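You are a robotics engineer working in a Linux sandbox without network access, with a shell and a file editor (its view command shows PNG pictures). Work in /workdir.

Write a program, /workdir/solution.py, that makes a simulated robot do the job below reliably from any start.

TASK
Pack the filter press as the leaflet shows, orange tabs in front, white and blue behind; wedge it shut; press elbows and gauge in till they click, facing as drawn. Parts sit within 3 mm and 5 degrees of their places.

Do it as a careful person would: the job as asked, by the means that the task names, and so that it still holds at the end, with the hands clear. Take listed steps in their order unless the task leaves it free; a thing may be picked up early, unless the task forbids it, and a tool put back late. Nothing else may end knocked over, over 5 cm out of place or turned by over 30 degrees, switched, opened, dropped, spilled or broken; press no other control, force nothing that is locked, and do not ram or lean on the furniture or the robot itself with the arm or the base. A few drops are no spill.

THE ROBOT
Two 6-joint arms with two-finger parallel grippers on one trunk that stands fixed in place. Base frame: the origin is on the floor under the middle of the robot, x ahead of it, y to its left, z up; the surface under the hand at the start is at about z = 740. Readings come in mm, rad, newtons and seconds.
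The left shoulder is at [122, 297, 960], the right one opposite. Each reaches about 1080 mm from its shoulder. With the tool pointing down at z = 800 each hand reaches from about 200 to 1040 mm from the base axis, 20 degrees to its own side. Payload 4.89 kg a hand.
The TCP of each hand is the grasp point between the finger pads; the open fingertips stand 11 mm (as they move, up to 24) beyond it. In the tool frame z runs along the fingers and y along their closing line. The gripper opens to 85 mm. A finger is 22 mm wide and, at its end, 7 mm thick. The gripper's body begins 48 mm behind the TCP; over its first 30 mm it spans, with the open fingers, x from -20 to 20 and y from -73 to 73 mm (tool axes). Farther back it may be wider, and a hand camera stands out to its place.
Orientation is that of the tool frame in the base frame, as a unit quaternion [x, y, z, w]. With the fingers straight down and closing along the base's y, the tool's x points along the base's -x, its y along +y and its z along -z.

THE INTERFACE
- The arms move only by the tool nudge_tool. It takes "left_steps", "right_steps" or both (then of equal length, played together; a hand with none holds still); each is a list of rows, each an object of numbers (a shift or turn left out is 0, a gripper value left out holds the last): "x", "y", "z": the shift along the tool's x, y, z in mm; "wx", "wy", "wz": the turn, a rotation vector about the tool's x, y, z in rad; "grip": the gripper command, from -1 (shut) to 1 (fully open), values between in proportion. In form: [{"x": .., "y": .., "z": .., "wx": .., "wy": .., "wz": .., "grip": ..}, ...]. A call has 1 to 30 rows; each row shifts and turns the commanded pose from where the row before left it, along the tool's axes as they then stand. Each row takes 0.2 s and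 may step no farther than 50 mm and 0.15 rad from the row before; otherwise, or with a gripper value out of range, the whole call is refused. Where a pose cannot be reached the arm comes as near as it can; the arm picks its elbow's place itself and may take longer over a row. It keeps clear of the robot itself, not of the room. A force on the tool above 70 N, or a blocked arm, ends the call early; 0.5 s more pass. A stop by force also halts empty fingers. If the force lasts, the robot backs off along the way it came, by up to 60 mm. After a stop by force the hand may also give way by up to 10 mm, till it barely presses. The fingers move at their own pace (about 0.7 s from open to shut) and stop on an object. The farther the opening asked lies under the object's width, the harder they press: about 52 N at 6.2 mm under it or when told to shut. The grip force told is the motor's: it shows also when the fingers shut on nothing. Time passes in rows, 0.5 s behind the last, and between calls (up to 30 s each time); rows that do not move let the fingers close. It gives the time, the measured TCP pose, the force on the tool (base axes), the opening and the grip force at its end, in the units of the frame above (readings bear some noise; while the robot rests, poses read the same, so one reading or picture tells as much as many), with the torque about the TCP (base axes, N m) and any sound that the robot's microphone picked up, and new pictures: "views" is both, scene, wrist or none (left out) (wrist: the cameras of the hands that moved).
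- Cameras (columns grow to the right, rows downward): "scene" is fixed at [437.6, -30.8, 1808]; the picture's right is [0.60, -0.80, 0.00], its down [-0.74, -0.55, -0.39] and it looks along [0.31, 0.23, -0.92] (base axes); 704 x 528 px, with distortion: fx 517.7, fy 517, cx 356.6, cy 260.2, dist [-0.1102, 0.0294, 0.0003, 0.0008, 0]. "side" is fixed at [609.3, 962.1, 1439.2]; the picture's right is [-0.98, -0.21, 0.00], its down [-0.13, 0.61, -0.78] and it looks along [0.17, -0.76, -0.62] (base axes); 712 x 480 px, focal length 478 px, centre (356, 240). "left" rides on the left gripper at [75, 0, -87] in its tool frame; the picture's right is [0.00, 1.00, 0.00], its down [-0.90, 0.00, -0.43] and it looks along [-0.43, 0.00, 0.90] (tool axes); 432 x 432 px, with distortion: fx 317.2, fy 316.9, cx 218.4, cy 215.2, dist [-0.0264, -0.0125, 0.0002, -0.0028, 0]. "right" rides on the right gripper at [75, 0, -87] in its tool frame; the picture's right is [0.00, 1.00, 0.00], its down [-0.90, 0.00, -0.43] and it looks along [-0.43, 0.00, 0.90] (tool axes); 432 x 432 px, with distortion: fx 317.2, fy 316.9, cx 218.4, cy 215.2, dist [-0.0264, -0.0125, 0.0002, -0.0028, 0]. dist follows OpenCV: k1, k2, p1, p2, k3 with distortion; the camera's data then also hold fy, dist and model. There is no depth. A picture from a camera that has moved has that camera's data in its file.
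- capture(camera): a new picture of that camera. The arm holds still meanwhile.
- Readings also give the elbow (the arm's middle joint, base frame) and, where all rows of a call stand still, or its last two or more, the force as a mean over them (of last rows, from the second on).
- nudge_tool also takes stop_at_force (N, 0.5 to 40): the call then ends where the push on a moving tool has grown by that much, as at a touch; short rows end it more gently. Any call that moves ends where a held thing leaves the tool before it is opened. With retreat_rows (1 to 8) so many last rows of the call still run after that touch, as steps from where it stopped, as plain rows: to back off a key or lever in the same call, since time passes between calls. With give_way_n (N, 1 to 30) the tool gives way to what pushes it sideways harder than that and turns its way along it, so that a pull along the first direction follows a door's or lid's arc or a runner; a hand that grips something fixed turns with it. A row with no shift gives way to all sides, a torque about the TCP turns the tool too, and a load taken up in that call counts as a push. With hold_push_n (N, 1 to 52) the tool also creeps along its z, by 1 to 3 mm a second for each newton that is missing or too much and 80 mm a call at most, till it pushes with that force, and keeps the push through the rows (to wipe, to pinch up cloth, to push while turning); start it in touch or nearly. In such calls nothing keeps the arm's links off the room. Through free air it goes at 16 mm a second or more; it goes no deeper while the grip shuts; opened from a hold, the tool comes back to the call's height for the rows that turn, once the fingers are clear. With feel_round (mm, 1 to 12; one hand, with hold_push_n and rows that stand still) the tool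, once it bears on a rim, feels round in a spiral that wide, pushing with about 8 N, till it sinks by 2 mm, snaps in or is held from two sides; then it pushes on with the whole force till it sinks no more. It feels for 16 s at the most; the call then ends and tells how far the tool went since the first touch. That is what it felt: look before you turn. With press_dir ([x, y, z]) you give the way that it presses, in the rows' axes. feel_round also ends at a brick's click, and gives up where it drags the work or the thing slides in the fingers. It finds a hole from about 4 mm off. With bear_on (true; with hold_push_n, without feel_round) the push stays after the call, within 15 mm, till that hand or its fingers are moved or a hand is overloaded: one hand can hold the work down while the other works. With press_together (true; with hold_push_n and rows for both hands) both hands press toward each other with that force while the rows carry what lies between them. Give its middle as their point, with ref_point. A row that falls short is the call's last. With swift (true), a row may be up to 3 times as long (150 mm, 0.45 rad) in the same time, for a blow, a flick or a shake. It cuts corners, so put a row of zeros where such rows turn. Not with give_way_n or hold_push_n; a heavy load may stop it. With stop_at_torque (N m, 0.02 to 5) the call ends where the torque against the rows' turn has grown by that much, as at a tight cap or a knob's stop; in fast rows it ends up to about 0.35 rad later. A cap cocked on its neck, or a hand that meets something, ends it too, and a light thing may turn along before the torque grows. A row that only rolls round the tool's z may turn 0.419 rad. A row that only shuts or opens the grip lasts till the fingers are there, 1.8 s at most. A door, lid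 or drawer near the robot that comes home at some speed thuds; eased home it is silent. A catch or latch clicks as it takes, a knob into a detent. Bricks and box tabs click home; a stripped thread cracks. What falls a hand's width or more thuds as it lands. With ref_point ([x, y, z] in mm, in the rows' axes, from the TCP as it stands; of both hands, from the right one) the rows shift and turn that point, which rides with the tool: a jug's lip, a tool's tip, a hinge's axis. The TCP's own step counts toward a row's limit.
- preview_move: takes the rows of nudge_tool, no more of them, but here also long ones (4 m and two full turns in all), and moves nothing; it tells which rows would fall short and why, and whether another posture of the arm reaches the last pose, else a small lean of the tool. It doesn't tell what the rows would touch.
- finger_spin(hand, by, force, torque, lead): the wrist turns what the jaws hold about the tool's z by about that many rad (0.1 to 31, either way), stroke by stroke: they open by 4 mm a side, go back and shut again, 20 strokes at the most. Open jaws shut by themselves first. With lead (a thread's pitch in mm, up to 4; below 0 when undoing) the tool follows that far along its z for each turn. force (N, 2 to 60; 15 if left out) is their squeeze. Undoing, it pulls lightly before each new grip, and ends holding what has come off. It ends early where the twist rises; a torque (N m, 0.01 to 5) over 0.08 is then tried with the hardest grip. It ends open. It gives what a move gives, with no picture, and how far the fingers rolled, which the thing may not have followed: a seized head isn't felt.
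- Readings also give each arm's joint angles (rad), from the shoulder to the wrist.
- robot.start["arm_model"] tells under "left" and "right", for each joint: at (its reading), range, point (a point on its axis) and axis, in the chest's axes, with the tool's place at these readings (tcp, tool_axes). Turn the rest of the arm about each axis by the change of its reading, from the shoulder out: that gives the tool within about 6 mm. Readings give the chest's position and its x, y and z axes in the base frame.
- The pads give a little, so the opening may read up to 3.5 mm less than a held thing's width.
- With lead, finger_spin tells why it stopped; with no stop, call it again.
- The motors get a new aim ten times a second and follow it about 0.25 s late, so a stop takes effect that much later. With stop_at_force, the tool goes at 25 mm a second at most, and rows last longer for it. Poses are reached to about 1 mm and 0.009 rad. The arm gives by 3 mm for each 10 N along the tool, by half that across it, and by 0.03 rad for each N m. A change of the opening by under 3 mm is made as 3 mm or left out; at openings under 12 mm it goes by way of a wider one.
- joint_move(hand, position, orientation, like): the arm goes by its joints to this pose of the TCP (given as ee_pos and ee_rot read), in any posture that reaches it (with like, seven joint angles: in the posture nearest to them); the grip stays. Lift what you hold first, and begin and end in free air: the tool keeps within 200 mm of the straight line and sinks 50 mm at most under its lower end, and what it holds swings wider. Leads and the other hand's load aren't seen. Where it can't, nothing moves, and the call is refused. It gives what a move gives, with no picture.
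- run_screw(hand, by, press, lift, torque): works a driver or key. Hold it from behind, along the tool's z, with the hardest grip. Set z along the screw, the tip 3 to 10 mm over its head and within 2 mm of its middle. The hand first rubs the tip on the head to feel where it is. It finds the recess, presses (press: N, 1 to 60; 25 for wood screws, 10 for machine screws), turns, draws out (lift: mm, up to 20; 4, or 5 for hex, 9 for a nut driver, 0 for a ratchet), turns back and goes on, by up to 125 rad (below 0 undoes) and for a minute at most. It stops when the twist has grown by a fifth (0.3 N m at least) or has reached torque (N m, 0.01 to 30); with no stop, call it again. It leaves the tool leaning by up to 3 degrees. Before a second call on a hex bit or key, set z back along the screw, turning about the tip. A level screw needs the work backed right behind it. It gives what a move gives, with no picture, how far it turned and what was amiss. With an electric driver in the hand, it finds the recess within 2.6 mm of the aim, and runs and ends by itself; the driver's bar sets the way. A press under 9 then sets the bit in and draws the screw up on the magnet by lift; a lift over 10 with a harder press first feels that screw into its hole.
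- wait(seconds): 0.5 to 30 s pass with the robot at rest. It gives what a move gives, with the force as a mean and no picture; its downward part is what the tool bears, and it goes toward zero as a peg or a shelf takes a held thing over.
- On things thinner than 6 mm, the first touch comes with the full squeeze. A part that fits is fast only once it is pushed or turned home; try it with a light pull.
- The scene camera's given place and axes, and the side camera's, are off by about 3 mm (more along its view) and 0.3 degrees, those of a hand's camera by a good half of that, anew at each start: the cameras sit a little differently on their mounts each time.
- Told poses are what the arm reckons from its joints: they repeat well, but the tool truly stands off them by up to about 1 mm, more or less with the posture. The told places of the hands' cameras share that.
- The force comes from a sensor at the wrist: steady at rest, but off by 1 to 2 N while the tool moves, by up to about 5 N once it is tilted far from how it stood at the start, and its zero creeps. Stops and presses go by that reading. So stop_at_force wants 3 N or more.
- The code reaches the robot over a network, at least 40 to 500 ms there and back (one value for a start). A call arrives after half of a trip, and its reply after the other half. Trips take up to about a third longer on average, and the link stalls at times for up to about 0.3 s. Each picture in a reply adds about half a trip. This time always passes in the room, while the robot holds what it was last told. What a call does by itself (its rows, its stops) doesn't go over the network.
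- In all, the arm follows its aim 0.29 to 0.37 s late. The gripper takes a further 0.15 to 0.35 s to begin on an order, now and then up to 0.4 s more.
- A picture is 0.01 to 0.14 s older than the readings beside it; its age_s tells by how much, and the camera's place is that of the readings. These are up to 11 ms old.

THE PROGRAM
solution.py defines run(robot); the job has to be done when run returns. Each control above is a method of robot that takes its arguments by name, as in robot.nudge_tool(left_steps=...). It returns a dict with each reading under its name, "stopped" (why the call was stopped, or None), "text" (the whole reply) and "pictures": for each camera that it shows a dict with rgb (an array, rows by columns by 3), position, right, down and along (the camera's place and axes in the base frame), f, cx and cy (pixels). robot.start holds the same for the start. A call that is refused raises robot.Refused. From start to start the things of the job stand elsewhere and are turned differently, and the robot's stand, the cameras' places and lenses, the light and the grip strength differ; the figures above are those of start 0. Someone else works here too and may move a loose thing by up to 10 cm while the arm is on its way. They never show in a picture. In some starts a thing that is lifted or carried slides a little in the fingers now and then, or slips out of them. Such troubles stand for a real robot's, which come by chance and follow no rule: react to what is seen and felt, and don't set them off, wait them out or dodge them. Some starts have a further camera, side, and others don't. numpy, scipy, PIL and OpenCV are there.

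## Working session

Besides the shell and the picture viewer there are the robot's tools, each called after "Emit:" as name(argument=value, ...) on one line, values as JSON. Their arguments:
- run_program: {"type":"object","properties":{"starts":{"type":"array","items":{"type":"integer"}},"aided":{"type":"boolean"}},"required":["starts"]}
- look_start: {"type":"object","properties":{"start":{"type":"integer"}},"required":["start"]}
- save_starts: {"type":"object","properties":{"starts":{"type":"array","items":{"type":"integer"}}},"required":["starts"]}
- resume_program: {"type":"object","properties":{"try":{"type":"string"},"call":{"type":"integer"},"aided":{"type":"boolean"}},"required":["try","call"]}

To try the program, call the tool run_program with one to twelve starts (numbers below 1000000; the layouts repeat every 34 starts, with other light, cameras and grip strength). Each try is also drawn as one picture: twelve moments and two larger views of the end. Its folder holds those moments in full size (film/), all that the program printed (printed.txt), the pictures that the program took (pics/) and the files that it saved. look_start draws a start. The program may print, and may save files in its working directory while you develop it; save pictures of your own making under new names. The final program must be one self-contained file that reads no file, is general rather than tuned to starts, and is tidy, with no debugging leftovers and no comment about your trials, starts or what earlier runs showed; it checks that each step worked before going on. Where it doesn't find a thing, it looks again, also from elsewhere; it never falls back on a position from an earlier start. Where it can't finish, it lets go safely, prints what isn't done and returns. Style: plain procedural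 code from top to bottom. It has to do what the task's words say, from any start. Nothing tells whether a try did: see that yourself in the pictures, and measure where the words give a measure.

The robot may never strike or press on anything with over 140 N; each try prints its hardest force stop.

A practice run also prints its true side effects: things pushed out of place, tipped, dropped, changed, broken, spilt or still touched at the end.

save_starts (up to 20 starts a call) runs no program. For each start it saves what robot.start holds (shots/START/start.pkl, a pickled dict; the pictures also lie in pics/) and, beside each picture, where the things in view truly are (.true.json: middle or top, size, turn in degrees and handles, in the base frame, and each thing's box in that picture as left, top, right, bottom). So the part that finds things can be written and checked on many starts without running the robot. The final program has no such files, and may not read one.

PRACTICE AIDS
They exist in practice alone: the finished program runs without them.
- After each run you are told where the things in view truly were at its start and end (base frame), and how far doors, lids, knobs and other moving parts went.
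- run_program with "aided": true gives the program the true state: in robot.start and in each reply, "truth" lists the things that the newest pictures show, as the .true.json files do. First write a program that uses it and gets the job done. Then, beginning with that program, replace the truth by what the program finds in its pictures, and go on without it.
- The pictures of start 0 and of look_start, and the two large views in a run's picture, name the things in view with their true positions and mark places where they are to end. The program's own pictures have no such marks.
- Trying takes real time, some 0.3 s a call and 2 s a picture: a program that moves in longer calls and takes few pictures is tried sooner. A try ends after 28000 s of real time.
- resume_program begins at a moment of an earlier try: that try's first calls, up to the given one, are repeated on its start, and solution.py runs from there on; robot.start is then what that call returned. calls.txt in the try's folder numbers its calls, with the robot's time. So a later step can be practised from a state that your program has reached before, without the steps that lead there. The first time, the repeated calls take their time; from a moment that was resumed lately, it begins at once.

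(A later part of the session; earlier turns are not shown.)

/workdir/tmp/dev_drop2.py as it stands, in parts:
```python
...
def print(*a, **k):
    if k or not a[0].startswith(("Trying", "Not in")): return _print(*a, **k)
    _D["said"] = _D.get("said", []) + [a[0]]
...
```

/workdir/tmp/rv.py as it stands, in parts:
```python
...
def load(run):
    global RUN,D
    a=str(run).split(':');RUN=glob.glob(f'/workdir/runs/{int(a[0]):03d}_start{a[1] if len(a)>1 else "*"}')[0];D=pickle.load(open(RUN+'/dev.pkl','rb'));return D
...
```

Emit:
run_program(starts=[311,314,317,320,326,329,332,335,338,340,341,343], aided=false)

```text
start 311: the program ran to its end; ended at 909 s after 349 calls; force stops 0; side effects: none; picture: runs/024_start311/film.png
truly, at the start (base frame, mm): filter press stand middle [638.0, -6.0, 793.0], turned 176.0 degrees; white filter plate middle [627.0, -317.0, 812.0], turned -92.0 degrees; orange cake frame middle [710.0, 228.0, 812.0], turned -87.0 degrees; blue wash plate middle [626.0, -355.0, 812.0], turned -92.0 degrees; orange cake frame middle [708.0, 266.0, 812.0], turned -87.0 degrees; white filter plate middle [629.0, -279.0, 812.0], turned 88.0 degrees; orange cake frame middle [706.0, 304.0, 812.0], turned 93.0 degrees; blue wash plate middle [630.0, -241.0, 812.0], turned -92.0 degrees; orange cake frame middle [704.0, 342.0, 812.0], turned -87.0 degrees; white filter plate middle [632.0, -165.0, 812.0], turned -92.0 degrees; orange cake frame middle [702.0, 379.0, 812.0], turned -87.0 degrees; blue wash plate middle [631.0, -203.0, 812.0], turned -92.0 degrees; press follower middle [700.0, 417.0, 812.0], turned -87.0 degrees; closing wedge middle [625.0, -393.0, 812.0], turned -92.0 degrees; red feed elbow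 middle [491.0, 514.0, 747.0], turned -76.0 degrees; blue filtrate elbow middle [711.0, 115.0, 747.0], turned 153.0 degrees
truly, at the end (base frame, mm): filter press stand middle [638.0, -6.0, 793.0], turned 176.0 degrees; white filter plate middle [660.0, -8.0, 812.0], turned 176.0 degrees; orange cake frame middle [590.0, -4.0, 812.0], turned 176.0 degrees; blue wash plate middle [576.0, -3.0, 812.0], turned 176.0 degrees; orange cake frame middle [618.0, -5.0, 812.0], turned 176.0 degrees; white filter plate middle [604.0, -3.0, 812.0], turned 176.0 degrees; orange cake frame middle [646.0, -7.0, 812.0], turned 176.0 degrees; blue wash plate middle [632.0, -7.0, 812.0], turned 176.0 degrees; orange cake frame middle [674.0, -9.0, 812.0], turned 176.0 degrees; white filter plate middle [716.0, -12.0, 812.0], turned 176.0 degrees; orange cake frame middle [702.0, -11.0, 812.0], turned 176.0 degrees; blue wash plate middle [688.0, -9.0, 812.0], turned 176.0 degrees; press follower middle [560.0, -1.0, 812.0], turned 176.0 degrees; closing wedge middle [539.0, 1.0, 812.0], turned 176.0 degrees; red feed elbow middle [787.0, 9.0, 820.0], turned 176.0 degrees; blue filtrate elbow middle [783.0, -43.0, 820.0], turned 176.0 degrees
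The press is packed, wedged and fitted.

start 314: the program ran to its end; ended at 1008 s after 348 calls; force stops 0; side effects: none; picture: runs/024_start314/film.png
truly, at the start (base frame, mm): filter press stand middle [693.0, 42.0, 793.0], turned 161.0 degrees; white filter plate middle [776.0, -322.0, 812.0], turned -90.0 degrees; orange cake frame middle [721.0, 211.0, 812.0], turned -83.0 degrees; blue wash plate middle [776.0, -360.0, 812.0], turned -90.0 degrees; orange cake frame middle [717.0, 248.0, 812.0], turned -83.0 degrees; white filter plate middle [776.0, -284.0, 812.0], turned 90.0 degrees; orange cake frame middle [713.0, 286.0, 812.0], turned 97.0 degrees; blue wash plate middle [777.0, -246.0, 812.0], turned -90.0 degrees; orange cake frame middle [708.0, 324.0, 812.0], turned -83.0 degrees; white filter plate middle [777.0, -170.0, 812.0], turned -90.0 degrees; orange cake frame middle [704.0, 362.0, 812.0], turned -83.0 degrees; blue wash plate middle [777.0, -208.0, 812.0], turned -90.0 degrees; press follower middle [699.0, 399.0, 812.0], turned -83.0 degrees; closing wedge middle [776.0, -398.0, 812.0], turned -90.0 degrees; red feed elbow middle [519.0, 312.0, 747.0], turned -23.0 degrees; blue filtrate elbow middle [782.0, 542.0, 747.0], turned -47.0 degrees
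truly, at the end (base frame, mm): filter press stand middle [693.0, 42.0, 793.0], turned 161.0 degrees; white filter plate middle [661.0, 53.0, 812.0], turned 161.0 degrees; orange cake frame middle [647.0, 57.0, 812.0], turned 161.0 degrees; blue wash plate middle [634.0, 62.0, 812.0], turned 161.0 degrees; orange cake frame middle [674.0, 48.0, 812.0], turned 161.0 degrees; white filter plate middle [714.0, 36.0, 812.0], turned 161.0 degrees; orange cake frame middle [754.0, 22.0, 812.0], turned 161.0 degrees; blue wash plate middle [687.0, 45.0, 812.0], turned 161.0 degrees; orange cake frame middle [700.0, 40.0, 812.0], turned 161.0 degrees; white filter plate middle [767.0, 18.0, 812.0], turned 161.0 degrees; orange cake frame middle [727.0, 30.0, 812.0], turned 161.0 degrees; blue wash plate middle [740.0, 27.0, 812.0], turned 161.0 degrees; press follower middle [619.0, 67.0, 812.0], turned 161.0 degrees; closing wedge middle [600.0, 75.0, 812.0], turned 161.0 degrees; red feed elbow middle [841.0, 20.0, 820.0], turned 161.0 degrees; blue filtrate elbow middle [825.0, -29.0, 820.0], turned 162.0 degrees
The press is packed, wedged and fitted.

start 317: the program ran to its end; ended at 884 s after 339 calls; force stops 0; side effects: none; picture: runs/024_start317/film.png
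truly, at the start (base frame, mm): filter press stand middle [789.0, -115.0, 793.0], turned -156.0 degrees; white filter plate middle [850.0, -475.0, 812.0], turned -79.0 degrees; orange cake frame middle [784.0, 181.0, 812.0], turned -97.0 degrees; blue wash plate middle [857.0, -512.0, 812.0], turned -79.0 degrees; orange cake frame middle [789.0, 219.0, 812.0], turned -97.0 degrees; white filter plate middle [843.0, -438.0, 812.0], turned 101.0 degrees; orange cake frame middle [793.0, 257.0, 812.0], turned 83.0 degrees; blue wash plate middle [836.0, -400.0, 812.0], turned -79.0 degrees; orange cake frame middle [797.0, 295.0, 812.0], turned -97.0 degrees; white filter plate middle [822.0, -325.0, 812.0], turned -79.0 degrees; orange cake frame middle [802.0, 332.0, 812.0], turned -97.0 degrees; blue wash plate middle [829.0, -363.0, 812.0], turned -79.0 degrees; press follower middle [806.0, 370.0, 812.0], turned -97.0 degrees; closing wedge middle [864.0, -550.0, 812.0], turned -79.0 degrees; red feed elbow middle [891.0, 61.0, 747.0], turned -147.0 degrees; blue filtrate elbow middle [656.0, 357.0, 747.0], turned 39.0 degrees
truly, at the end (base frame, mm): filter press stand middle [789.0, -115.0, 793.0], turned -156.0 degrees; white filter plate middle [759.0, -129.0, 812.0], turned -156.0 degrees; orange cake frame middle [848.0, -88.0, 812.0], turned -156.0 degrees; blue wash plate middle [733.0, -141.0, 812.0], turned -156.0 degrees; orange cake frame middle [823.0, -101.0, 812.0], turned -156.0 degrees; white filter plate middle [860.0, -82.0, 812.0], turned -156.0 degrees; orange cake frame middle [771.0, -123.0, 812.0], turned -156.0 degrees; blue wash plate middle [784.0, -118.0, 812.0], turned -156.0 degrees; orange cake frame middle [746.0, -135.0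, 812.0], turned -156.0 degrees; white filter plate middle [810.0, -106.0, 812.0], turned -156.0 degrees; orange cake frame middle [797.0, -112.0, 812.0], turned -156.0 degrees; blue wash plate middle [835.0, -95.0, 812.0], turned -156.0 degrees; press follower middle [718.0, -147.0, 812.0], turned -156.0 degrees; closing wedge middle [700.0, -156.0, 812.0], turned -156.0 degrees; red feed elbow middle [913.0, -30.0, 820.0], turned -155.0 degrees; blue filtrate elbow middle [935.0, -78.0, 820.0], turned -155.0 degrees
The press is packed, wedged and fitted.

start 320: the program ran to its end; ended at 954 s after 346 calls; force stops 0; side effects: none; picture: runs/024_start320/film.png
truly, at the start (base frame, mm): filter press stand middle [758.0, -113.0, 793.0], turned 17.0 degrees; white filter plate middle [785.0, -440.0, 812.0], turned -91.0 degrees; orange cake frame middle [750.0, 192.0, 812.0], turned -116.0 degrees; blue wash plate middle [784.0, -478.0, 812.0], turned -91.0 degrees; orange cake frame middle [766.0, 226.0, 812.0], turned -116.0 degrees; white filter plate middle [785.0, -402.0, 812.0], turned 89.0 degrees; orange cake frame middle [783.0, 261.0, 812.0], turned 64.0 degrees; blue wash plate middle [786.0, -364.0, 812.0], turned -91.0 degrees; orange cake frame middle [799.0, 295.0, 812.0], turned -116.0 degrees; white filter plate middle [787.0, -288.0, 812.0], turned -91.0 degrees; orange cake frame middle [816.0, 329.0, 812.0], turned -116.0 degrees; blue wash plate middle [786.0, -326.0, 812.0], turned -91.0 degrees; press follower middle [832.0, 363.0, 812.0], turned -116.0 degrees; closing wedge middle [784.0, -516.0, 812.0], turned -91.0 degrees; red feed elbow middle [629.0, 53.0, 747.0], turned -78.0 degrees; blue filtrate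 elbow middle [737.0, 37.0, 747.0], turned 5.0 degrees
truly, at the end (base frame, mm): filter press stand middle [758.0, -113.0, 793.0], turned 17.0 degrees; white filter plate middle [683.0, -136.0, 812.0], turned 17.0 degrees; orange cake frame middle [777.0, -108.0, 812.0], turned 17.0 degrees; blue wash plate middle [710.0, -127.0, 812.0], turned 17.0 degrees; orange cake frame middle [750.0, -115.0, 812.0], turned 17.0 degrees; white filter plate middle [790.0, -103.0, 812.0], turned 17.0 degrees; orange cake frame middle [697.0, -133.0, 812.0], turned 17.0 degrees; blue wash plate middle [764.0, -111.0, 812.0], turned 17.0 degrees; orange cake frame middle [724.0, -124.0, 812.0], turned 17.0 degrees; white filter plate middle [737.0, -119.0, 812.0], turned 17.0 degrees; orange cake frame middle [804.0, -100.0, 812.0], turned 17.0 degrees; blue wash plate middle [818.0, -96.0, 812.0], turned 17.0 degrees; press follower middle [833.0, -92.0, 812.0], turned 17.0 degrees; closing wedge middle [852.0, -84.0, 812.0], turned 17.0 degrees; red feed elbow middle [624.0, -181.0, 820.0], turned 16.0 degrees; blue filtrate elbow middle [609.0, -131.0, 820.0], turned 17.0 degrees
The press is packed, wedged and fitted.

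start 326: the program ran to its end; ended at 1132 s after 397 calls; force stops 0; side effects: none; picture: runs/024_start326/film.png
truly, at the start (base frame, mm): filter press stand middle [583.0, -102.0, 793.0], turned -9.0 degrees; white filter plate middle [664.0, -412.0, 812.0], turned -76.0 degrees; orange cake frame middle [579.0, 210.0, 812.0], turned -96.0 degrees; blue wash plate middle [674.0, -449.0, 812.0], turned -76.0 degrees; orange cake frame middle [583.0, 247.0, 812.0], turned -96.0 degrees; white filter plate middle [655.0, -375.0, 812.0], turned 104.0 degrees; orange cake frame middle [587.0, 285.0, 812.0], turned 84.0 degrees; blue wash plate middle [645.0, -339.0, 812.0], turned -76.0 degrees; orange cake frame middle [591.0, 323.0, 812.0], turned -96.0 degrees; white filter plate middle [627.0, -265.0, 812.0], turned -76.0 degrees; orange cake frame middle [595.0, 361.0, 812.0], turned -96.0 degrees; blue wash plate middle [636.0, -302.0, 812.0], turned -76.0 degrees; press follower middle [599.0, 399.0, 812.0], turned -96.0 degrees; closing wedge middle [683.0, -486.0, 812.0], turned -76.0 degrees; red feed elbow middle [746.0, 469.0, 747.0], turned 149.0 degrees; blue filtrate elbow middle [762.0, 257.0, 747.0], turned -127.0 degrees
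truly, at the end (base frame, mm): filter press stand middle [583.0, -102.0, 793.0], turned -9.0 degrees; white filter plate middle [506.0, -90.0, 812.0], turned -9.0 degrees; orange cake frame middle [547.0, -97.0, 812.0], turned -9.0 degrees; blue wash plate middle [534.0, -95.0, 812.0], turned -9.0 degrees; orange cake frame middle [575.0, -100.0, 812.0], turned -9.0 degrees; white filter plate middle [617.0, -108.0, 812.0], turned -9.0 degrees; orange cake frame middle [520.0, -93.0, 812.0], turned -9.0 degrees; blue wash plate middle [589.0, -104.0, 812.0], turned -9.0 degrees; orange cake frame middle [603.0, -105.0, 812.0], turned -9.0 degrees; white filter plate middle [561.0, -99.0, 812.0], turned -9.0 degrees; orange cake frame middle [631.0, -109.0, 812.0], turned -9.0 degrees; blue wash plate middle [644.0, -111.0, 812.0], turned -9.0 degrees; press follower middle [661.0, -113.0, 812.0], turned -9.0 degrees; closing wedge middle [681.0, -118.0, 812.0], turned -9.0 degrees; red feed elbow middle [433.0, -105.0, 820.0], turned -9.0 degrees; blue filtrate elbow middle [441.0, -54.0, 820.0], turned -9.0 degrees
Trying again: the blue plate slipped out of the fingers.
The press is packed, wedged and fitted.

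start 329: the program ran to its end; ended at 919 s after 346 calls; force stops 0; side effects: none; picture: runs/024_start329/film.png
truly, at the start (base frame, mm): filter press stand middle [740.0, 77.0, 793.0], turned -86.0 degrees; white filter plate middle [778.0, -278.0, 812.0], turned -89.0 degrees; orange cake frame middle [801.0, 325.0, 812.0], turned -84.0 degrees; blue wash plate middle [778.0, -316.0, 812.0], turned -89.0 degrees; orange cake frame middle [798.0, 363.0, 812.0], turned -84.0 degrees; white filter plate middle [777.0, -240.0, 812.0], turned 91.0 degrees; orange cake frame middle [794.0, 401.0, 812.0], turned 96.0 degrees; blue wash plate middle [776.0, -202.0, 812.0], turned -89.0 degrees; orange cake frame middle [790.0, 439.0, 812.0], turned -84.0 degrees; white filter plate middle [775.0, -126.0, 812.0], turned -89.0 degrees; orange cake frame middle [787.0, 476.0, 812.0], turned -84.0 degrees; blue wash plate middle [776.0, -164.0, 812.0], turned -89.0 degrees; press follower middle [783.0, 514.0, 812.0], turned -84.0 degrees; closing wedge middle [779.0, -354.0, 812.0], turned -89.0 degrees; red feed elbow middle [767.0, 597.0, 747.0], turned 86.0 degrees; blue filtrate elbow middle [626.0, 188.0, 747.0], turned -101.0 degrees
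truly, at the end (base frame, mm): filter press stand middle [740.0, 77.0, 793.0], turned -86.0 degrees; white filter plate middle [743.0, 43.0, 812.0], turned -86.0 degrees; orange cake frame middle [738.0, 113.0, 812.0], turned -86.0 degrees; blue wash plate middle [743.0, 15.0, 812.0], turned -86.0 degrees; orange cake frame middle [740.0, 85.0, 812.0], turned -86.0 degrees; white filter plate middle [738.0, 99.0, 812.0], turned -86.0 degrees; orange cake frame middle [736.0, 141.0, 812.0], turned -86.0 degrees; blue wash plate middle [741.0, 71.0, 812.0], turned -86.0 degrees; orange cake frame middle [742.0, 57.0, 812.0], turned -86.0 degrees; white filter plate middle [735.0, 155.0, 812.0], turned -86.0 degrees; orange cake frame middle [744.0, 29.0, 812.0], turned -86.0 degrees; blue wash plate middle [736.0, 127.0, 812.0], turned -86.0 degrees; press follower middle [746.0, -1.0, 812.0], turned -86.0 degrees; closing wedge middle [747.0, -22.0, 812.0], turned -86.0 degrees; red feed elbow middle [703.0, 223.0, 820.0], turned -84.0 degrees; blue filtrate elbow middle [756.0, 227.0, 820.0], turned -86.0 degrees
The press is packed, wedged and fitted.

start 332: the program ran to its end; ended at 951 s after 362 calls; force stops 0; side effects: none; picture: runs/024_start332/film.png
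truly, at the start (base frame, mm): filter press stand middle [690.0, -92.0, 793.0], turned 12.0 degrees; white filter plate middle [765.0, -380.0, 812.0], turned -64.0 degrees; orange cake frame middle [714.0, 171.0, 812.0], turned -87.0 degrees; blue wash plate middle [782.0, -414.0, 812.0], turned -64.0 degrees; orange cake frame middle [712.0, 209.0, 812.0], turned -87.0 degrees; white filter plate middle [748.0, -346.0, 812.0], turned 116.0 degrees; orange cake frame middle [710.0, 247.0, 812.0], turned 93.0 degrees; blue wash plate middle [731.0, -312.0, 812.0], turned -64.0 degrees; orange cake frame middle [707.0, 285.0, 812.0], turned -87.0 degrees; white filter plate middle [698.0, -244.0, 812.0], turned -64.0 degrees; orange cake frame middle [705.0, 323.0, 812.0], turned -87.0 degrees; blue wash plate middle [715.0, -278.0, 812.0], turned -64.0 degrees; press follower middle [703.0, 361.0, 812.0], turned -87.0 degrees; closing wedge middle [798.0, -448.0, 812.0], turned -64.0 degrees; red feed elbow middle [602.0, 437.0, 747.0], turned -69.0 degrees; blue filtrate elbow middle [914.0, 293.0, 747.0], turned 160.0 degrees
truly, at the end (base frame, mm): filter press stand middle [690.0, -92.0, 793.0], turned 12.0 degrees; white filter plate middle [614.0, -109.0, 812.0], turned 12.0 degrees; orange cake frame middle [627.0, -105.0, 812.0], turned 12.0 degrees; blue wash plate middle [641.0, -103.0, 812.0], turned 12.0 degrees; orange cake frame middle [655.0, -99.0, 812.0], turned 12.0 degrees; white filter plate middle [723.0, -85.0, 812.0], turned 12.0 degrees; orange cake frame middle [737.0, -82.0, 812.0], turned 12.0 degrees; blue wash plate middle [696.0, -89.0, 812.0], turned 12.0 degrees; orange cake frame middle [682.0, -93.0, 812.0], turned 12.0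 degrees; white filter plate middle [668.0, -96.0, 812.0], turned 12.0 degrees; orange cake frame middle [709.0, -87.0, 812.0], turned 12.0 degrees; blue wash plate middle [751.0, -79.0, 812.0], turned 12.0 degrees; press follower middle [767.0, -76.0, 812.0], turned 12.0 degrees; closing wedge middle [787.0, -71.0, 812.0], turned 13.0 degrees; red feed elbow middle [551.0, -149.0, 820.0], turned 12.0 degrees; blue filtrate elbow middle [540.0, -98.0, 820.0], turned 14.0 degrees
The press is packed, wedged and fitted.

start 335: the program ran to its end; ended at 1100 s after 347 calls; force stops 0; side effects: none; picture: runs/024_start335/film.png
truly, at the start (base frame, mm): filter press stand middle [562.0, 35.0, 793.0], turned -92.0 degrees; white filter plate middle [580.0, -340.0, 812.0], turned -104.0 degrees; orange cake frame middle [602.0, 275.0, 812.0], turned -101.0 degrees; blue wash plate middle [571.0, -377.0, 812.0], turned -104.0 degrees; orange cake frame middle [609.0, 313.0, 812.0], turned -101.0 degrees; white filter plate middle [589.0, -303.0, 812.0], turned 76.0 degrees; orange cake frame middle [616.0, 350.0, 812.0], turned 79.0 degrees; blue wash plate middle [598.0, -266.0, 812.0], turned -104.0 degrees; orange cake frame middle [623.0, 387.0, 812.0], turned -101.0 degrees; white filter plate middle [616.0, -192.0, 812.0], turned -104.0 degrees; orange cake frame middle [630.0, 425.0, 812.0], turned -101.0 degrees; blue wash plate middle [607.0, -229.0, 812.0], turned -104.0 degrees; press follower middle [637.0, 462.0, 812.0], turned -101.0 degrees; closing wedge middle [562.0, -413.0, 812.0], turned -104.0 degrees; red feed elbow middle [505.0, 415.0, 747.0], turned -93.0 degrees; blue filtrate elbow middle [408.0, 35.0, 747.0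], turned 15.0 degrees
truly, at the end (base frame, mm): filter press stand middle [562.0, 35.0, 793.0], turned -92.0 degrees; white filter plate middle [563.0, 57.0, 812.0], turned -92.0 degrees; orange cake frame middle [563.0, 71.0, 812.0], turned -92.0 degrees; blue wash plate middle [560.0, -27.0, 812.0], turned -92.0 degrees; orange cake frame middle [563.0, 43.0, 812.0], turned -92.0 degrees; white filter plate middle [561.0, 1.0, 812.0], turned -92.0 degrees; orange cake frame middle [564.0, 99.0, 812.0], turned -92.0 degrees; blue wash plate middle [562.0, 29.0, 812.0], turned -92.0 degrees; orange cake frame middle [561.0, -13.0, 812.0], turned -92.0 degrees; white filter plate middle [566.0, 113.0, 812.0], turned -92.0 degrees; orange cake frame middle [560.0, 15.0, 812.0], turned -92.0 degrees; blue wash plate middle [564.0, 85.0, 812.0], turned -92.0 degrees; press follower middle [559.0, -43.0, 812.0], turned -92.0 degrees; closing wedge middle [559.0, -64.0, 812.0], turned -92.0 degrees; red feed elbow middle [542.0, 184.0, 820.0], turned -92.0 degrees; blue filtrate elbow middle [594.0, 182.0, 820.0], turned -92.0 degrees
The press is packed, wedged and fitted.

start 338: the program ran to its end; ended at 1094 s after 390 calls; force stops 0; side effects: none; picture: runs/024_start338/film.png
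truly, at the start (base frame, mm): filter press stand middle [779.0, 31.0, 793.0], turned -96.0 degrees; white filter plate middle [697.0, -368.0, 812.0], turned -75.0 degrees; orange cake frame middle [753.0, 250.0, 812.0], turned -90.0 degrees; blue wash plate middle [707.0, -405.0, 812.0], turned -75.0 degrees; orange cake frame middle [753.0, 288.0, 812.0], turned -90.0 degrees; white filter plate middle [687.0, -332.0, 812.0], turned 105.0 degrees; orange cake frame middle [753.0, 326.0, 812.0], turned 90.0 degrees; blue wash plate middle [677.0, -295.0, 812.0], turned -75.0 degrees; orange cake frame middle [753.0, 364.0, 812.0], turned -90.0 degrees; white filter plate middle [657.0, -222.0, 812.0], turned -75.0 degrees; orange cake frame middle [753.0, 402.0, 812.0], turned -90.0 degrees; blue wash plate middle [667.0, -258.0, 812.0], turned -75.0 degrees; press follower middle [753.0, 440.0, 812.0], turned -90.0 degrees; closing wedge middle [717.0, -442.0, 812.0], turned -75.0 degrees; red feed elbow middle [836.0, 403.0, 747.0], turned -95.0 degrees; blue filtrate elbow middle [720.0, 522.0, 747.0], turned 100.0 degrees
truly, at the end (base frame, mm): filter press stand middle [779.0, 31.0, 793.0], turned -96.0 degrees; white filter plate middle [776.0, -3.0, 812.0], turned -96.0 degrees; orange cake frame middle [782.0, 67.0, 812.0], turned -96.0 degrees; blue wash plate middle [784.0, 80.0, 812.0], turned -96.0 degrees; orange cake frame middle [780.0, 39.0, 812.0], turned -96.0 degrees; white filter plate middle [781.0, 53.0, 812.0], turned -96.0 degrees; orange cake frame middle [785.0, 94.0, 812.0], turned -96.0 degrees; blue wash plate middle [778.0, 25.0, 812.0], turned -96.0 degrees; orange cake frame middle [777.0, 11.0, 812.0], turned -96.0 degrees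; white filter plate middle [787.0, 108.0, 812.0], turned -96.0 degrees; orange cake frame middle [774.0, -17.0, 812.0], turned -96.0 degrees; blue wash plate middle [773.0, -31.0, 812.0], turned -96.0 degrees; press follower middle [770.0, -47.0, 812.0], turned -96.0 degrees; closing wedge middle [767.0, -68.0, 812.0], turned -96.0 degrees; red feed elbow middle [769.0, 180.0, 820.0], turned -96.0 degrees; blue filtrate elbow middle [821.0, 175.0, 820.0], turned -96.0 degrees
Trying again: the wedge slipped out of the fingers.
The press is packed, wedged and fitted.

start 340: the program ran to its end; ended at 989 s after 332 calls; force stops 0; side effects: none; picture: runs/024_start340/film.png
truly, at the start (base frame, mm): filter press stand middle [650.0, 129.0, 793.0], turned 85.0 degrees; white filter plate middle [855.0, -151.0, 812.0], turned -91.0 degrees; orange cake frame middle [789.0, 396.0, 812.0], turned -92.0 degrees; blue wash plate middle [855.0, -189.0, 812.0], turned -91.0 degrees; orange cake frame middle [790.0, 434.0, 812.0], turned -92.0 degrees; white filter plate middle [856.0, -113.0, 812.0], turned 89.0 degrees; orange cake frame middle [791.0, 472.0, 812.0], turned 88.0 degrees; blue wash plate middle [857.0, -75.0, 812.0], turned -91.0 degrees; orange cake frame middle [793.0, 510.0, 812.0], turned -92.0 degrees; white filter plate middle [858.0, 1.0, 812.0], turned -91.0 degrees; orange cake frame middle [794.0, 548.0, 812.0], turned -92.0 degrees; blue wash plate middle [858.0, -37.0, 812.0], turned -91.0 degrees; press follower middle [795.0, 586.0, 812.0], turned -92.0 degrees; closing wedge middle [854.0, -227.0, 812.0], turned -91.0 degrees; red feed elbow middle [895.0, 173.0, 747.0], turned 86.0 degrees; blue filtrate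 elbow middle [658.0, 549.0, 747.0], turned 77.0 degrees
truly, at the end (base frame, mm): filter press stand middle [650.0, 129.0, 793.0], turned 85.0 degrees; white filter plate middle [649.0, 107.0, 812.0], turned 85.0 degrees; orange cake frame middle [653.0, 149.0, 812.0], turned 85.0 degrees; blue wash plate middle [646.0, 79.0, 812.0], turned 85.0 degrees; orange cake frame middle [651.0, 121.0, 812.0], turned 85.0 degrees; white filter plate middle [644.0, 51.0, 812.0], turned 85.0 degrees; orange cake frame middle [655.0, 177.0, 812.0], turned 85.0 degrees; blue wash plate middle [651.0, 135.0, 812.0], turned 85.0 degrees; orange cake frame middle [648.0, 93.0, 812.0], turned 85.0 degrees; white filter plate middle [654.0, 163.0, 812.0], turned 85.0 degrees; orange cake frame middle [645.0, 65.0, 812.0], turned 85.0 degrees; blue wash plate middle [656.0, 191.0, 812.0], turned 85.0 degrees; press follower middle [657.0, 207.0, 812.0], turned 85.0 degrees; closing wedge middle [660.0, 226.0, 812.0], turned 85.0 degrees; red feed elbow middle [664.0, -21.0, 820.0], turned 85.0 degrees; blue filtrate elbow middle [612.0, -16.0, 820.0], turned 86.0 degrees
The press is packed, wedged and fitted.

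start 341: the program ran to its end; ended at 1013 s after 357 calls; force stops 0; side effects: none; picture: runs/024_start341/film.png
truly, at the start (base frame, mm): filter press stand middle [730.0, -33.0, 793.0], turned -42.0 degrees; white filter plate middle [796.0, -415.0, 812.0], turned -75.0 degrees; orange cake frame middle [733.0, 195.0, 812.0], turned -89.0 degrees; blue wash plate middle [805.0, -452.0, 812.0], turned -75.0 degrees; orange cake frame middle [732.0, 233.0, 812.0], turned -89.0 degrees; white filter plate middle [786.0, -378.0, 812.0], turned 105.0 degrees; orange cake frame middle [732.0, 271.0, 812.0], turned 91.0 degrees; blue wash plate middle [776.0, -342.0, 812.0], turned -75.0 degrees; orange cake frame middle [731.0, 309.0, 812.0], turned -89.0 degrees; white filter plate middle [756.0, -268.0, 812.0], turned -75.0 degrees; orange cake frame middle [731.0, 347.0, 812.0], turned -89.0 degrees; blue wash plate middle [766.0, -305.0, 812.0], turned -75.0 degrees; press follower middle [730.0, 385.0, 812.0], turned -89.0 degrees; closing wedge middle [815.0, -488.0, 812.0], turned -75.0 degrees; red feed elbow middle [745.0, 473.0, 747.0], turned -6.0 degrees; blue filtrate elbow middle [837.0, 309.0, 747.0], turned -143.0 degrees
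truly, at the end (base frame, mm): filter press stand middle [730.0, -33.0, 793.0], turned -42.0 degrees; white filter plate middle [673.0, 20.0, 812.0], turned -42.0 degrees; orange cake frame middle [682.0, 10.0, 812.0], turned -42.0 degrees; blue wash plate middle [693.0, 0.0, 812.0], turned -42.0 degrees; orange cake frame middle [704.0, -8.0, 812.0], turned -42.0 degrees; white filter plate middle [755.0, -56.0, 812.0], turned -42.0 degrees; orange cake frame middle [744.0, -47.0, 812.0], turned -42.0 degrees; blue wash plate middle [735.0, -37.0, 812.0], turned -42.0 degrees; orange cake frame middle [724.0, -27.0, 812.0], turned -42.0 degrees; white filter plate middle [714.0, -19.0, 812.0], turned -42.0 degrees; orange cake frame middle [766.0, -66.0, 812.0], turned -42.0 degrees; blue wash plate middle [775.0, -76.0, 812.0], turned -42.0 degrees; press follower middle [788.0, -86.0, 812.0], turned -42.0 degrees; closing wedge middle [803.0, -100.0, 812.0], turned -42.0 degrees; red feed elbow middle [603.0, 47.0, 820.0], turned -44.0 degrees; blue filtrate elbow middle [638.0, 85.0, 820.0], turned -43.0 degrees
The press is packed, wedged and fitted.

start 343: the program ran to its end; ended at 1193 s after 397 calls; force stops 0; side effects: none; picture: runs/024_start343/film.png
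truly, at the start (base frame, mm): filter press stand middle [489.0, -20.0, 793.0], turned -90.0 degrees; white filter plate middle [692.0, -399.0, 812.0], turned -98.0 degrees; orange cake frame middle [699.0, 167.0, 812.0], turned -79.0 degrees; blue wash plate middle [687.0, -437.0, 812.0], turned -98.0 degrees; orange cake frame middle [692.0, 205.0, 812.0], turned -79.0 degrees; white filter plate middle [697.0, -361.0, 812.0], turned 82.0 degrees; orange cake frame middle [684.0, 242.0, 812.0], turned 101.0 degrees; blue wash plate middle [702.0, -324.0, 812.0], turned -98.0 degrees; orange cake frame middle [677.0, 279.0, 812.0], turned -79.0 degrees; white filter plate middle [712.0, -248.0, 812.0], turned -98.0 degrees; orange cake frame middle [670.0, 316.0, 812.0], turned -79.0 degrees; blue wash plate middle [707.0, -286.0, 812.0], turned -98.0 degrees; press follower middle [662.0, 354.0, 812.0], turned -79.0 degrees; closing wedge middle [682.0, -474.0, 812.0], turned -98.0 degrees; red feed elbow middle [510.0, 467.0, 747.0], turned 2.0 degrees; blue filtrate elbow middle [644.0, 88.0, 747.0], turned -122.0 degrees
truly, at the end (base frame, mm): filter press stand middle [489.0, -20.0, 793.0], turned -90.0 degrees; white filter plate middle [489.0, -54.0, 812.0], turned -90.0 degrees; orange cake frame middle [490.0, 44.0, 812.0], turned -90.0 degrees; blue wash plate middle [489.0, -82.0, 812.0], turned -90.0 degrees; orange cake frame middle [489.0, 16.0, 812.0], turned -90.0 degrees; white filter plate middle [489.0, 2.0, 812.0], turned -90.0 degrees; orange cake frame middle [488.0, -68.0, 812.0], turned -90.0 degrees; blue wash plate middle [488.0, -26.0, 812.0], turned -90.0 degrees; orange cake frame middle [488.0, -12.0, 812.0], turned -90.0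 degrees; white filter plate middle [490.0, 58.0, 812.0], turned -90.0 degrees; orange cake frame middle [489.0, -40.0, 812.0], turned -90.0 degrees; blue wash plate middle [489.0, 30.0, 812.0], turned -90.0 degrees; press follower middle [489.0, -98.0, 812.0], turned -90.0 degrees; closing wedge middle [489.0, -118.0, 812.0], turned -90.0 degrees; red feed elbow middle [463.0, 128.0, 820.0], turned -90.0 degrees; blue filtrate elbow middle [516.0, 127.0, 820.0], turned -91.0 degrees
Trying again: the blue plate slipped out of the fingers.
The press is packed, wedged and fitted.
```

```bash
cd /workdir; cmp solution.py runs/024_start311/solution.py && echo same; ls runs/024_start311 runs/024_start311/film; cat runs/024_start326/printed.txt; ls runs/024_start311/pics | tail -8; python3 -c "
from PIL import Image
print(Image.open('runs/024_start311/film.png').size)"
```

```text
same
runs/024_start311:
calls.txt
film
film.png
pics
printed.txt
solution.py

runs/024_start311/film:
00_0s.png
01_30s.png
02_78s.png
03_112s.png
04_148s.png
05_209s.png
06_273s.png
07_390s.png
08_482s.png
09_604s.png
10_837s.png
11_909s.png
Trying again: the blue plate slipped out of the fingers.
The press is packed, wedged and fitted.
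391_right.json
391_right.png
392_left.json
392_left.png
394_right.json
394_right.png
395_left.json
395_left.png
(1280, 1000)
```

View /workdir/runs/024_start326/film.png

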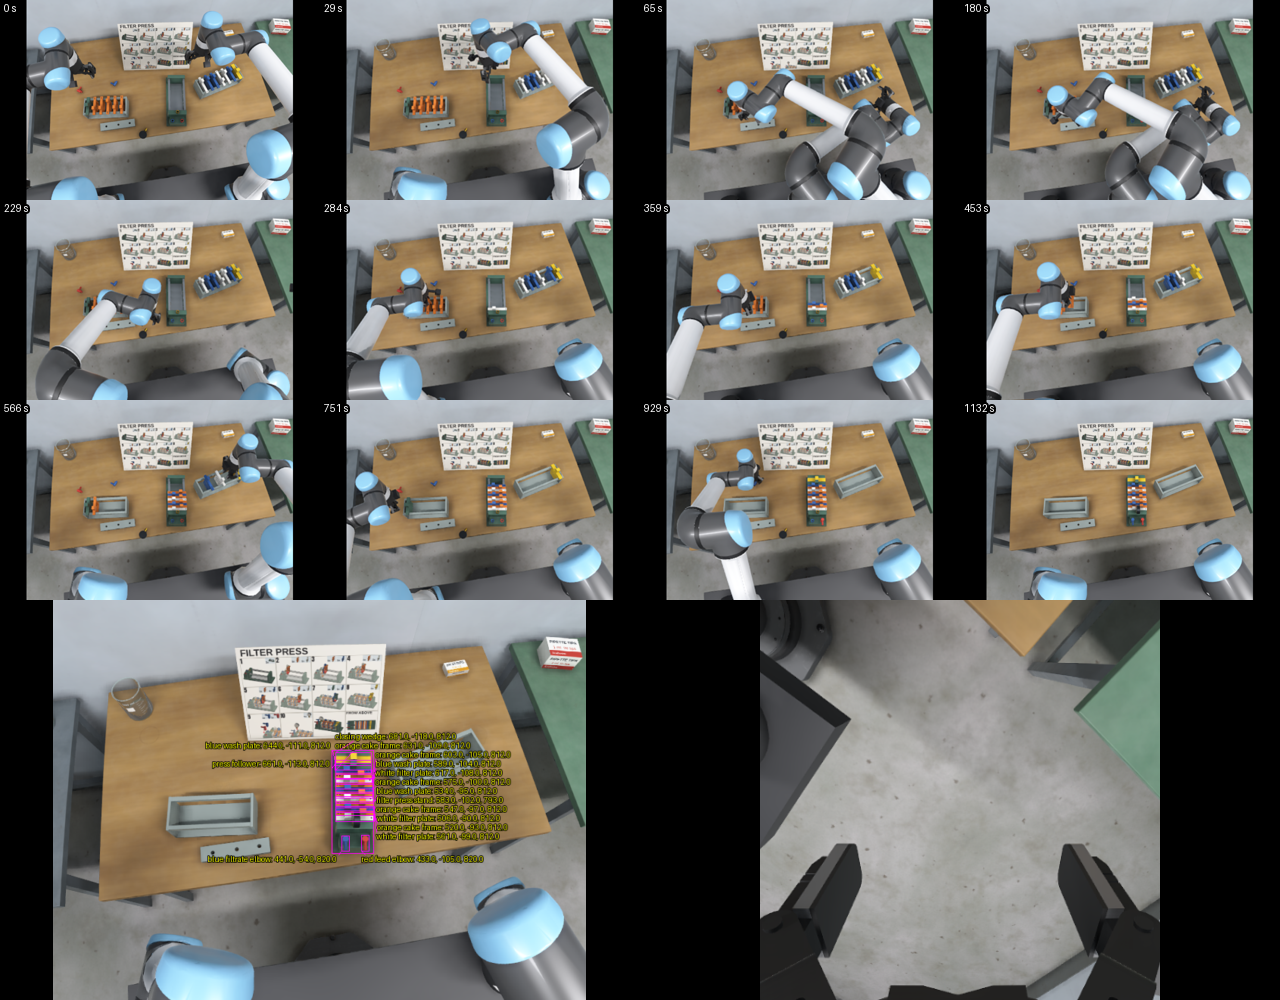

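```bash
cd /workdir; cat > tmp/final_measure.py <<'E'
import numpy as np
# true end positions as told by run 024: stand (x,y,yaw), then W O B O W O B O W O B follower wedge red blue (x,y), elbow yaws
D={
311:((638,-6,176),[(660,-8),(590,-4),(576,-3),(618,-5),(604,-3),(646,-7),(632,-7),(674,-9),(716,-12),(702,-11),(688,-9),(560,-1),(539,1),(787,9),(783,-43)],(176,176)),
314:((693,42,161),[(661,53),(647,57),(634,62),(674,48),(714,36),(754,22),(687,45),(700,40),(767,18),(727,30),(740,27),(619,67),(600,75),(841,20),(825,-29)],(161,162)),
317:((789,-115,-156),[(759,-129),(848,-88),(733,-141),(823,-101),(860,-82),(771,-123),(784,-118),(746,-135),(810,-106),(797,-112),(835,-95),(718,-147),(700,-156),(913,-30),(935,-78)],(-155,-155)),
320:((758,-113,17),[(683,-136),(777,-108),(710,-127),(750,-115),(790,-103),(697,-133),(764,-111),(724,-124),(737,-119),(804,-100),(818,-96),(833,-92),(852,-84),(624,-181),(609,-131)],(16,17)),
326:((583,-102,-9),[(506,-90),(547,-97),(534,-95),(575,-100),(617,-108),(520,-93),(589,-104),(603,-105),(561,-99),(631,-109),(644,-111),(661,-113),(681,-118),(433,-105),(441,-54)],(-9,-9)),
329:((740,77,-86),[(743,43),(738,113),(743,15),(740,85),(738,99),(736,141),(741,71),(742,57),(735,155),(744,29),(736,127),(746,-1),(747,-22),(703,223),(756,227)],(-84,-86)),
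332:((690,-92,12),[(614,-109),(627,-105),(641,-103),(655,-99),(723,-85),(737,-82),(696,-89),(682,-93),(668,-96),(709,-87),(751,-79),(767,-76),(787,-71),(551,-149),(540,-98)],(12,14)),
335:((562,35,-92),[(563,57),(563,71),(560,-27),(563,43),(561,1),(564,99),(562,29),(561,-13),(566,113),(560,15),(564,85),(559,-43),(559,-64),(542,184),(594,182)],(-92,-92)),
338:((779,31,-96),[(776,-3),(782,67),(784,80),(780,39),(781,53),(785,94),(778,25),(777,11),(787,108),(774,-17),(773,-31),(770,-47),(767,-68),(769,180),(821,175)],(-96,-96)),
340:((650,129,85),[(649,107),(653,149),(646,79),(651,121),(644,51),(655,177),(651,135),(648,93),(654,163),(645,65),(656,191),(657,207),(660,226),(664,-21),(612,-16)],(85,86)),
341:((730,-33,-42),[(673,20),(682,10),(693,0),(704,-8),(755,-56),(744,-47),(735,-37),(724,-27),(714,-19),(766,-66),(775,-76),(788,-86),(803,-100),(603,47),(638,85)],(-44,-43)),
343:((489,-20,-90),[(489,-54),(490,44),(489,-82),(489,16),(489,2),(488,-68),(488,-26),(488,-12),(490,58),(489,-40),(489,30),(489,-98),(489,-118),(463,128),(516,127)],(-90,-91))}
K='WOBOWOBOWOBfwrb'
seats=np.array([(-78+14*i,0) for i in range(11)]+[(78,0),(98.5,0),(-147.6,-26),(-147.6,26)])
for s,((x,y,a),P,e) in D.items():
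    c,n=np.cos(np.radians(a)),np.sin(np.radians(a)); L=(np.array(P)-(x,y))@np.array([[c,-n],[n,c]])
    o=list(np.argsort(L[:13,0]))+[13,14]
    print(s,''.join(K[i] for i in o),'worst mm %.1f'%np.linalg.norm(L[o]-seats,axis=1).max(),'elbow yaw',[k-a for k in e])
E
python3 tmp/final_measure.py
for s in 311 314 317 320 326 329 332 335 338 340 341 343; do echo -n "$s snaps: "; grep -ci "snap\|click" runs/024_start$s/calls.txt; done; head -3 runs/024_start326/calls.txt | cut -c1-200; for s in 326 338 343; do echo == $s; grep -i "thud\|left the tool" runs/024_start$s/calls.txt | cut -c1-260; done
python3 - <<'E'
import json,glob,re,numpy as np,cv2
exec(open('/workdir/tmp/final_measure.py').read().split("K='")[0])
tiles=[]
for s,((x,y,a),P,e) in D.items():
    c,n=np.cos(np.radians(a)),np.sin(np.radians(a)); g=np.array([x-108*c,y-108*n,740+115]); front=np.array([n,-c,0])
    fs=sorted(glob.glob(f'/workdir/runs/024_start{s}/pics/*_[lr]*.json'),key=lambda f:int(re.findall(r'/(\d+)_',f)[-1]))[-8:]
    best=[]
    for f in fs:
        j=json.load(open(f)); 
        if not tiles and not best: print(list(j))
        try:
            p=np.array(j['position']); d=g-p; z=d@j['along']; u=j['cx']+j['f']*(d@j['right'])/z; v=j['cy']+j['f']*(d@j['down'])/z
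        except KeyError: continue
        if z>0 and 50<u<380 and 50<v<380: best.append((-(d@front)/np.linalg.norm(d)-z/1500,f,u,v))
    if not best: print(s,'none'); continue
    _,f,u,v=max(best); im=cv2.imread(f[:-5]+'.png'); u=int(np.clip(u,110,322)); v=int(np.clip(v,110,322))
    t=cv2.resize(im[v-110:v+110,u-110:u+110],(330,330),interpolation=cv2.INTER_CUBIC); cv2.putText(t,f'{s} '+f.split('/')[-1][:-5],(4,16),0,0.5,(0,255,255),1); tiles.append(t)
while len(tiles)%4: tiles.append(0*tiles[0])
cv2.imwrite('/workdir/tmp/gauges.png',np.vstack([np.hstack(tiles[i:i+4]) for i in range(0,len(tiles),4)]))
E
```

```text
311 WOBOWOBOWOBfwrb worst mm 1.4 elbow yaw [0, 0]
314 WOBOWOBOWOBfwrb worst mm 1.9 elbow yaw [0, 1]
317 WOBOWOBOWOBfwrb worst mm 1.4 elbow yaw [1, 1]
320 WOBOWOBOWOBfwrb worst mm 1.9 elbow yaw [-1, 0]
326 WOBOWOBOWOBfwrb worst mm 1.5 elbow yaw [0, 0]
329 WOBOWOBOWOBfwrb worst mm 1.3 elbow yaw [2, 0]
332 WOBOWOBOWOBfwrb worst mm 1.8 elbow yaw [0, 2]
335 WOBOWOBOWOBfwrb worst mm 1.3 elbow yaw [0, 0]
338 WOBOWOBOWOBfwrb worst mm 2.0 elbow yaw [0, 0]
340 WOBOWOBOWOBfwrb worst mm 1.8 elbow yaw [0, 1]
341 WOBOWOBOWOBfwrb worst mm 1.9 elbow yaw [-2, -1]
343 WOBOWOBOWOBfwrb worst mm 1.2 elbow yaw [0, -1]
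311 snaps: 0
314 snaps: 0
317 snaps: 0
320 snaps: 0
326 snaps: 0
329 snaps: 0
332 snaps: 0
335 snaps: 0
338 snaps: 0
340 snaps: 0
341 snaps: 0
343 snaps: 0
1 8.2 s nudge_tool
2 12.4 s nudge_tool
3 12.6 s capture
== 326
== 338
== 343
['position', 'right', 'down', 'along', 'f', 'cx', 'cy', 'fy', 'dist', 'model', 'age_s']
```

View /workdir/tmp/gauges.png

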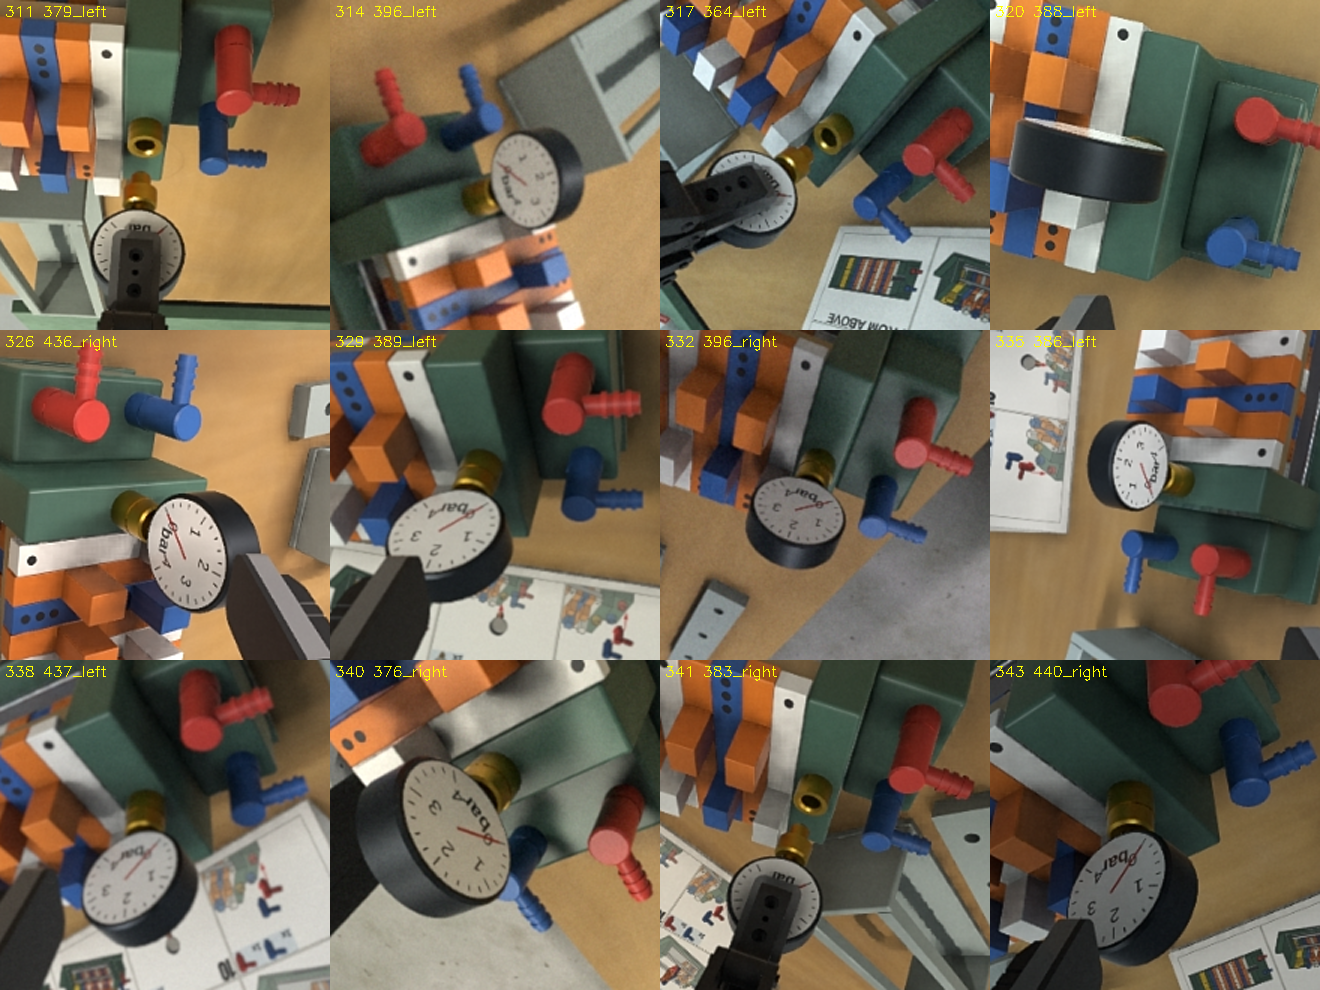

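```bash
cd /workdir; python3 - <<'E'
import json,glob,re,numpy as np,cv2
def pics(s): return sorted(glob.glob(f'/workdir/runs/024_start{s}/pics/*_[lr]*.png'),key=lambda f:int(re.findall(r'/(\d+)_',f)[-1]))
tiles=[]
for s,after in ((311,379),(317,364),(341,383)):
    fs=[f for f in pics(s) if int(re.findall(r'/(\d+)_',f)[-1])>after]
    print(s,[f.split('/')[-1] for f in fs])
    for f in (fs[:2]+fs[-2:]):
        t=cv2.resize(cv2.imread(f),(330,330)); cv2.putText(t,f'{s} '+f.split('/')[-1][:-4],(4,16),0,0.5,(0,255,255),1); tiles.append(t)
while len(tiles)%4: tiles.append(0*tiles[0])
cv2.imwrite('/workdir/tmp/gauges2.png',np.vstack([np.hstack(tiles[i:i+4]) for i in range(0,len(tiles),4)]))
# slips: the longest pause in robot time marks the search for the part
tiles=[]
for s in (326,338,343):
    rows=[l.split() for l in open(f'/workdir/runs/024_start{s}/calls.txt')]
    t=np.array([float(r[1]) for r in rows]); d=np.diff(t); print(s,[(int(rows[i+1][0]),t[i+1],round(d[i])) for i in np.argsort(-d)[:8]])
    print([f.split('/')[-1][:-4] for f in pics(s)])
E
```

```text
311 ['388_left.png', '389_right.png', '391_right.png', '392_left.png', '394_right.png', '395_left.png']
317 ['373_left.png', '374_right.png', '377_left.png', '380_left.png', '383_right.png', '385_right.png']
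341 ['393_left.png', '395_left.png', '397_left.png', '399_left.png', '401_left.png', '403_left.png', '405_right.png']
326 [(23, np.float64(136.1), 24), (21, np.float64(111.0), 22), (19, np.float64(87.9), 22), (25, np.float64(158.1), 21), (27, np.float64(180.1), 21), (29, np.float64(192.2), 12), (221, np.float64(690.9), 11), (4, np.float64(23.6), 11)]
['000_left', '000_right', '007_right', '010_right', '012_left', '015_right', '018_right', '022_left', '040_right', '052_left', '054_left', '057_left', '059_left', '062_left', '064_left', '068_right', '075_right', '082_right', '085_left', '092_left', '099_left', '103_right', '109_right', '116_right', '121_left', '127_left', '134_left', '137_right', '144_right', '151_right', '155_left', '162_left', '168_left', '172_right', '178_right', '185_right', '189_left', '196_left', '202_left', '207_right', '213_right', '219_right', '224_left', '230_left', '237_left', '240_right', '246_right', '248_right', '251_right', '253_right', '255_right', '257_right', '259_left', '261_right', '263_left', '267_right', '272_right', '274_right', '280_right', '285_left', '291_left', '297_left', '301_right', '307_right', '312_right', '315_left', '321_left', '324_left', '325_right', '331_left', '332_right', '335_right', '339_left', '345_right', '350_right', '352_right', '355_left', '361_left', '364_left', '365_right', '371_left', '372_right', '376_right', '380_left', '390_right', '392_right', '395_left', '401_left', '404_left', '405_right', '411_left', '412_right', '415_right', '418_left', '428_right', '430_right', '432_right', '434_right', '436_right', '438_right', '440_right']
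338 [(309, np.float64(877.6), 13), (4, np.float64(25.6), 13), (379, np.float64(1063.3), 12), (221, np.float64(628.4), 12), (229, np.float64(656.7), 9), (298, np.float64(838.6), 9), (306, np.float64(862.1), 8), (45, np.float64(141.3), 8)]
['000_left', '000_right', '007_left', '009_left', '012_left', '014_left', '017_right', '019_right', '022_left', '025_left', '028_left', '031_left', '034_left', '036_left', '039_left', '044_left', '052_left', '060_left', '063_left', '070_left', '078_left', '082_right', '089_right', '097_right', '101_left', '108_left', '115_left', '118_right', '125_right', '132_right', '136_left', '143_left', '150_left', '153_right', '160_right', '167_right', '170_left', '177_left', '184_left', '187_right', '194_right', '200_right', '204_left', '210_left', '217_left', '220_right', '227_right', '233_right', '237_left', '243_left', '250_left', '253_right', '260_right', '262_right', '266_right', '268_left', '271_left', '273_left', '276_left', '278_left', '280_left', '283_right', '288_right', '292_right', '293_left', '299_right', '300_left', '304_left', '310_left', '312_left', '317_left', '320_left', '321_right', '328_left', '329_right', '332_right', '335_left', '344_left', '345_right', '348_left', '353_left', '356_right', '362_left', '363_right', '369_left', '370_right', '374_right', '377_left', '379_right', '381_left', '389_left', '390_right', '393_right', '399_right', '402_right', '403_left', '409_right', '410_left', '415_left', '417_right', '426_left', '427_right', '429_left', '430_right', '433_left', '435_left', '437_left', '440_left', '442_left']
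343 [(38, np.float64(184.4), 37), (36, np.float64(147.3), 15), (28, np.float64(85.9), 14), (34, np.float64(130.9), 14), (32, np.float64(115.8), 14), (30, np.float64(100.6), 13), (386, np.float64(1162.7), 13), (4, np.float64(23.4), 11)]
['000_left', '000_right', '007_left', '010_right', '012_left', '015_right', '030_right', '033_left', '051_right', '056_left', '059_left', '061_left', '063_left', '066_left', '068_left', '073_right', '080_right', '087_right', '092_left', '099_left', '105_left', '109_right', '116_right', '123_right', '126_left', '133_left', '140_left', '143_right', '150_right', '157_right', '160_left', '167_left', '174_left', '177_right', '185_right', '187_right', '189_right', '191_right', '193_right', '196_right', '198_right', '200_right', '202_right', '205_right', '210_right', '212_right', '219_right', '222_left', '228_left', '235_left', '238_right', '245_right', '251_right', '254_left', '261_left', '267_left', '270_right', '277_right', '283_right', '286_left', '293_left', '299_left', '303_right', '309_right', '314_right', '317_left', '323_left', '327_left', '328_right', '334_left', '335_right', '340_right', '343_left', '349_right', '354_right', '356_right', '360_left', '365_left', '369_left', '370_right', '376_left', '377_right', '381_right', '384_left', '392_left', '393_right', '396_left', '402_left', '406_left', '407_right', '413_left', '414_right', '417_right', '419_left', '429_right', '432_left', '434_right', '435_left', '437_left', '440_right', '443_right']
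```

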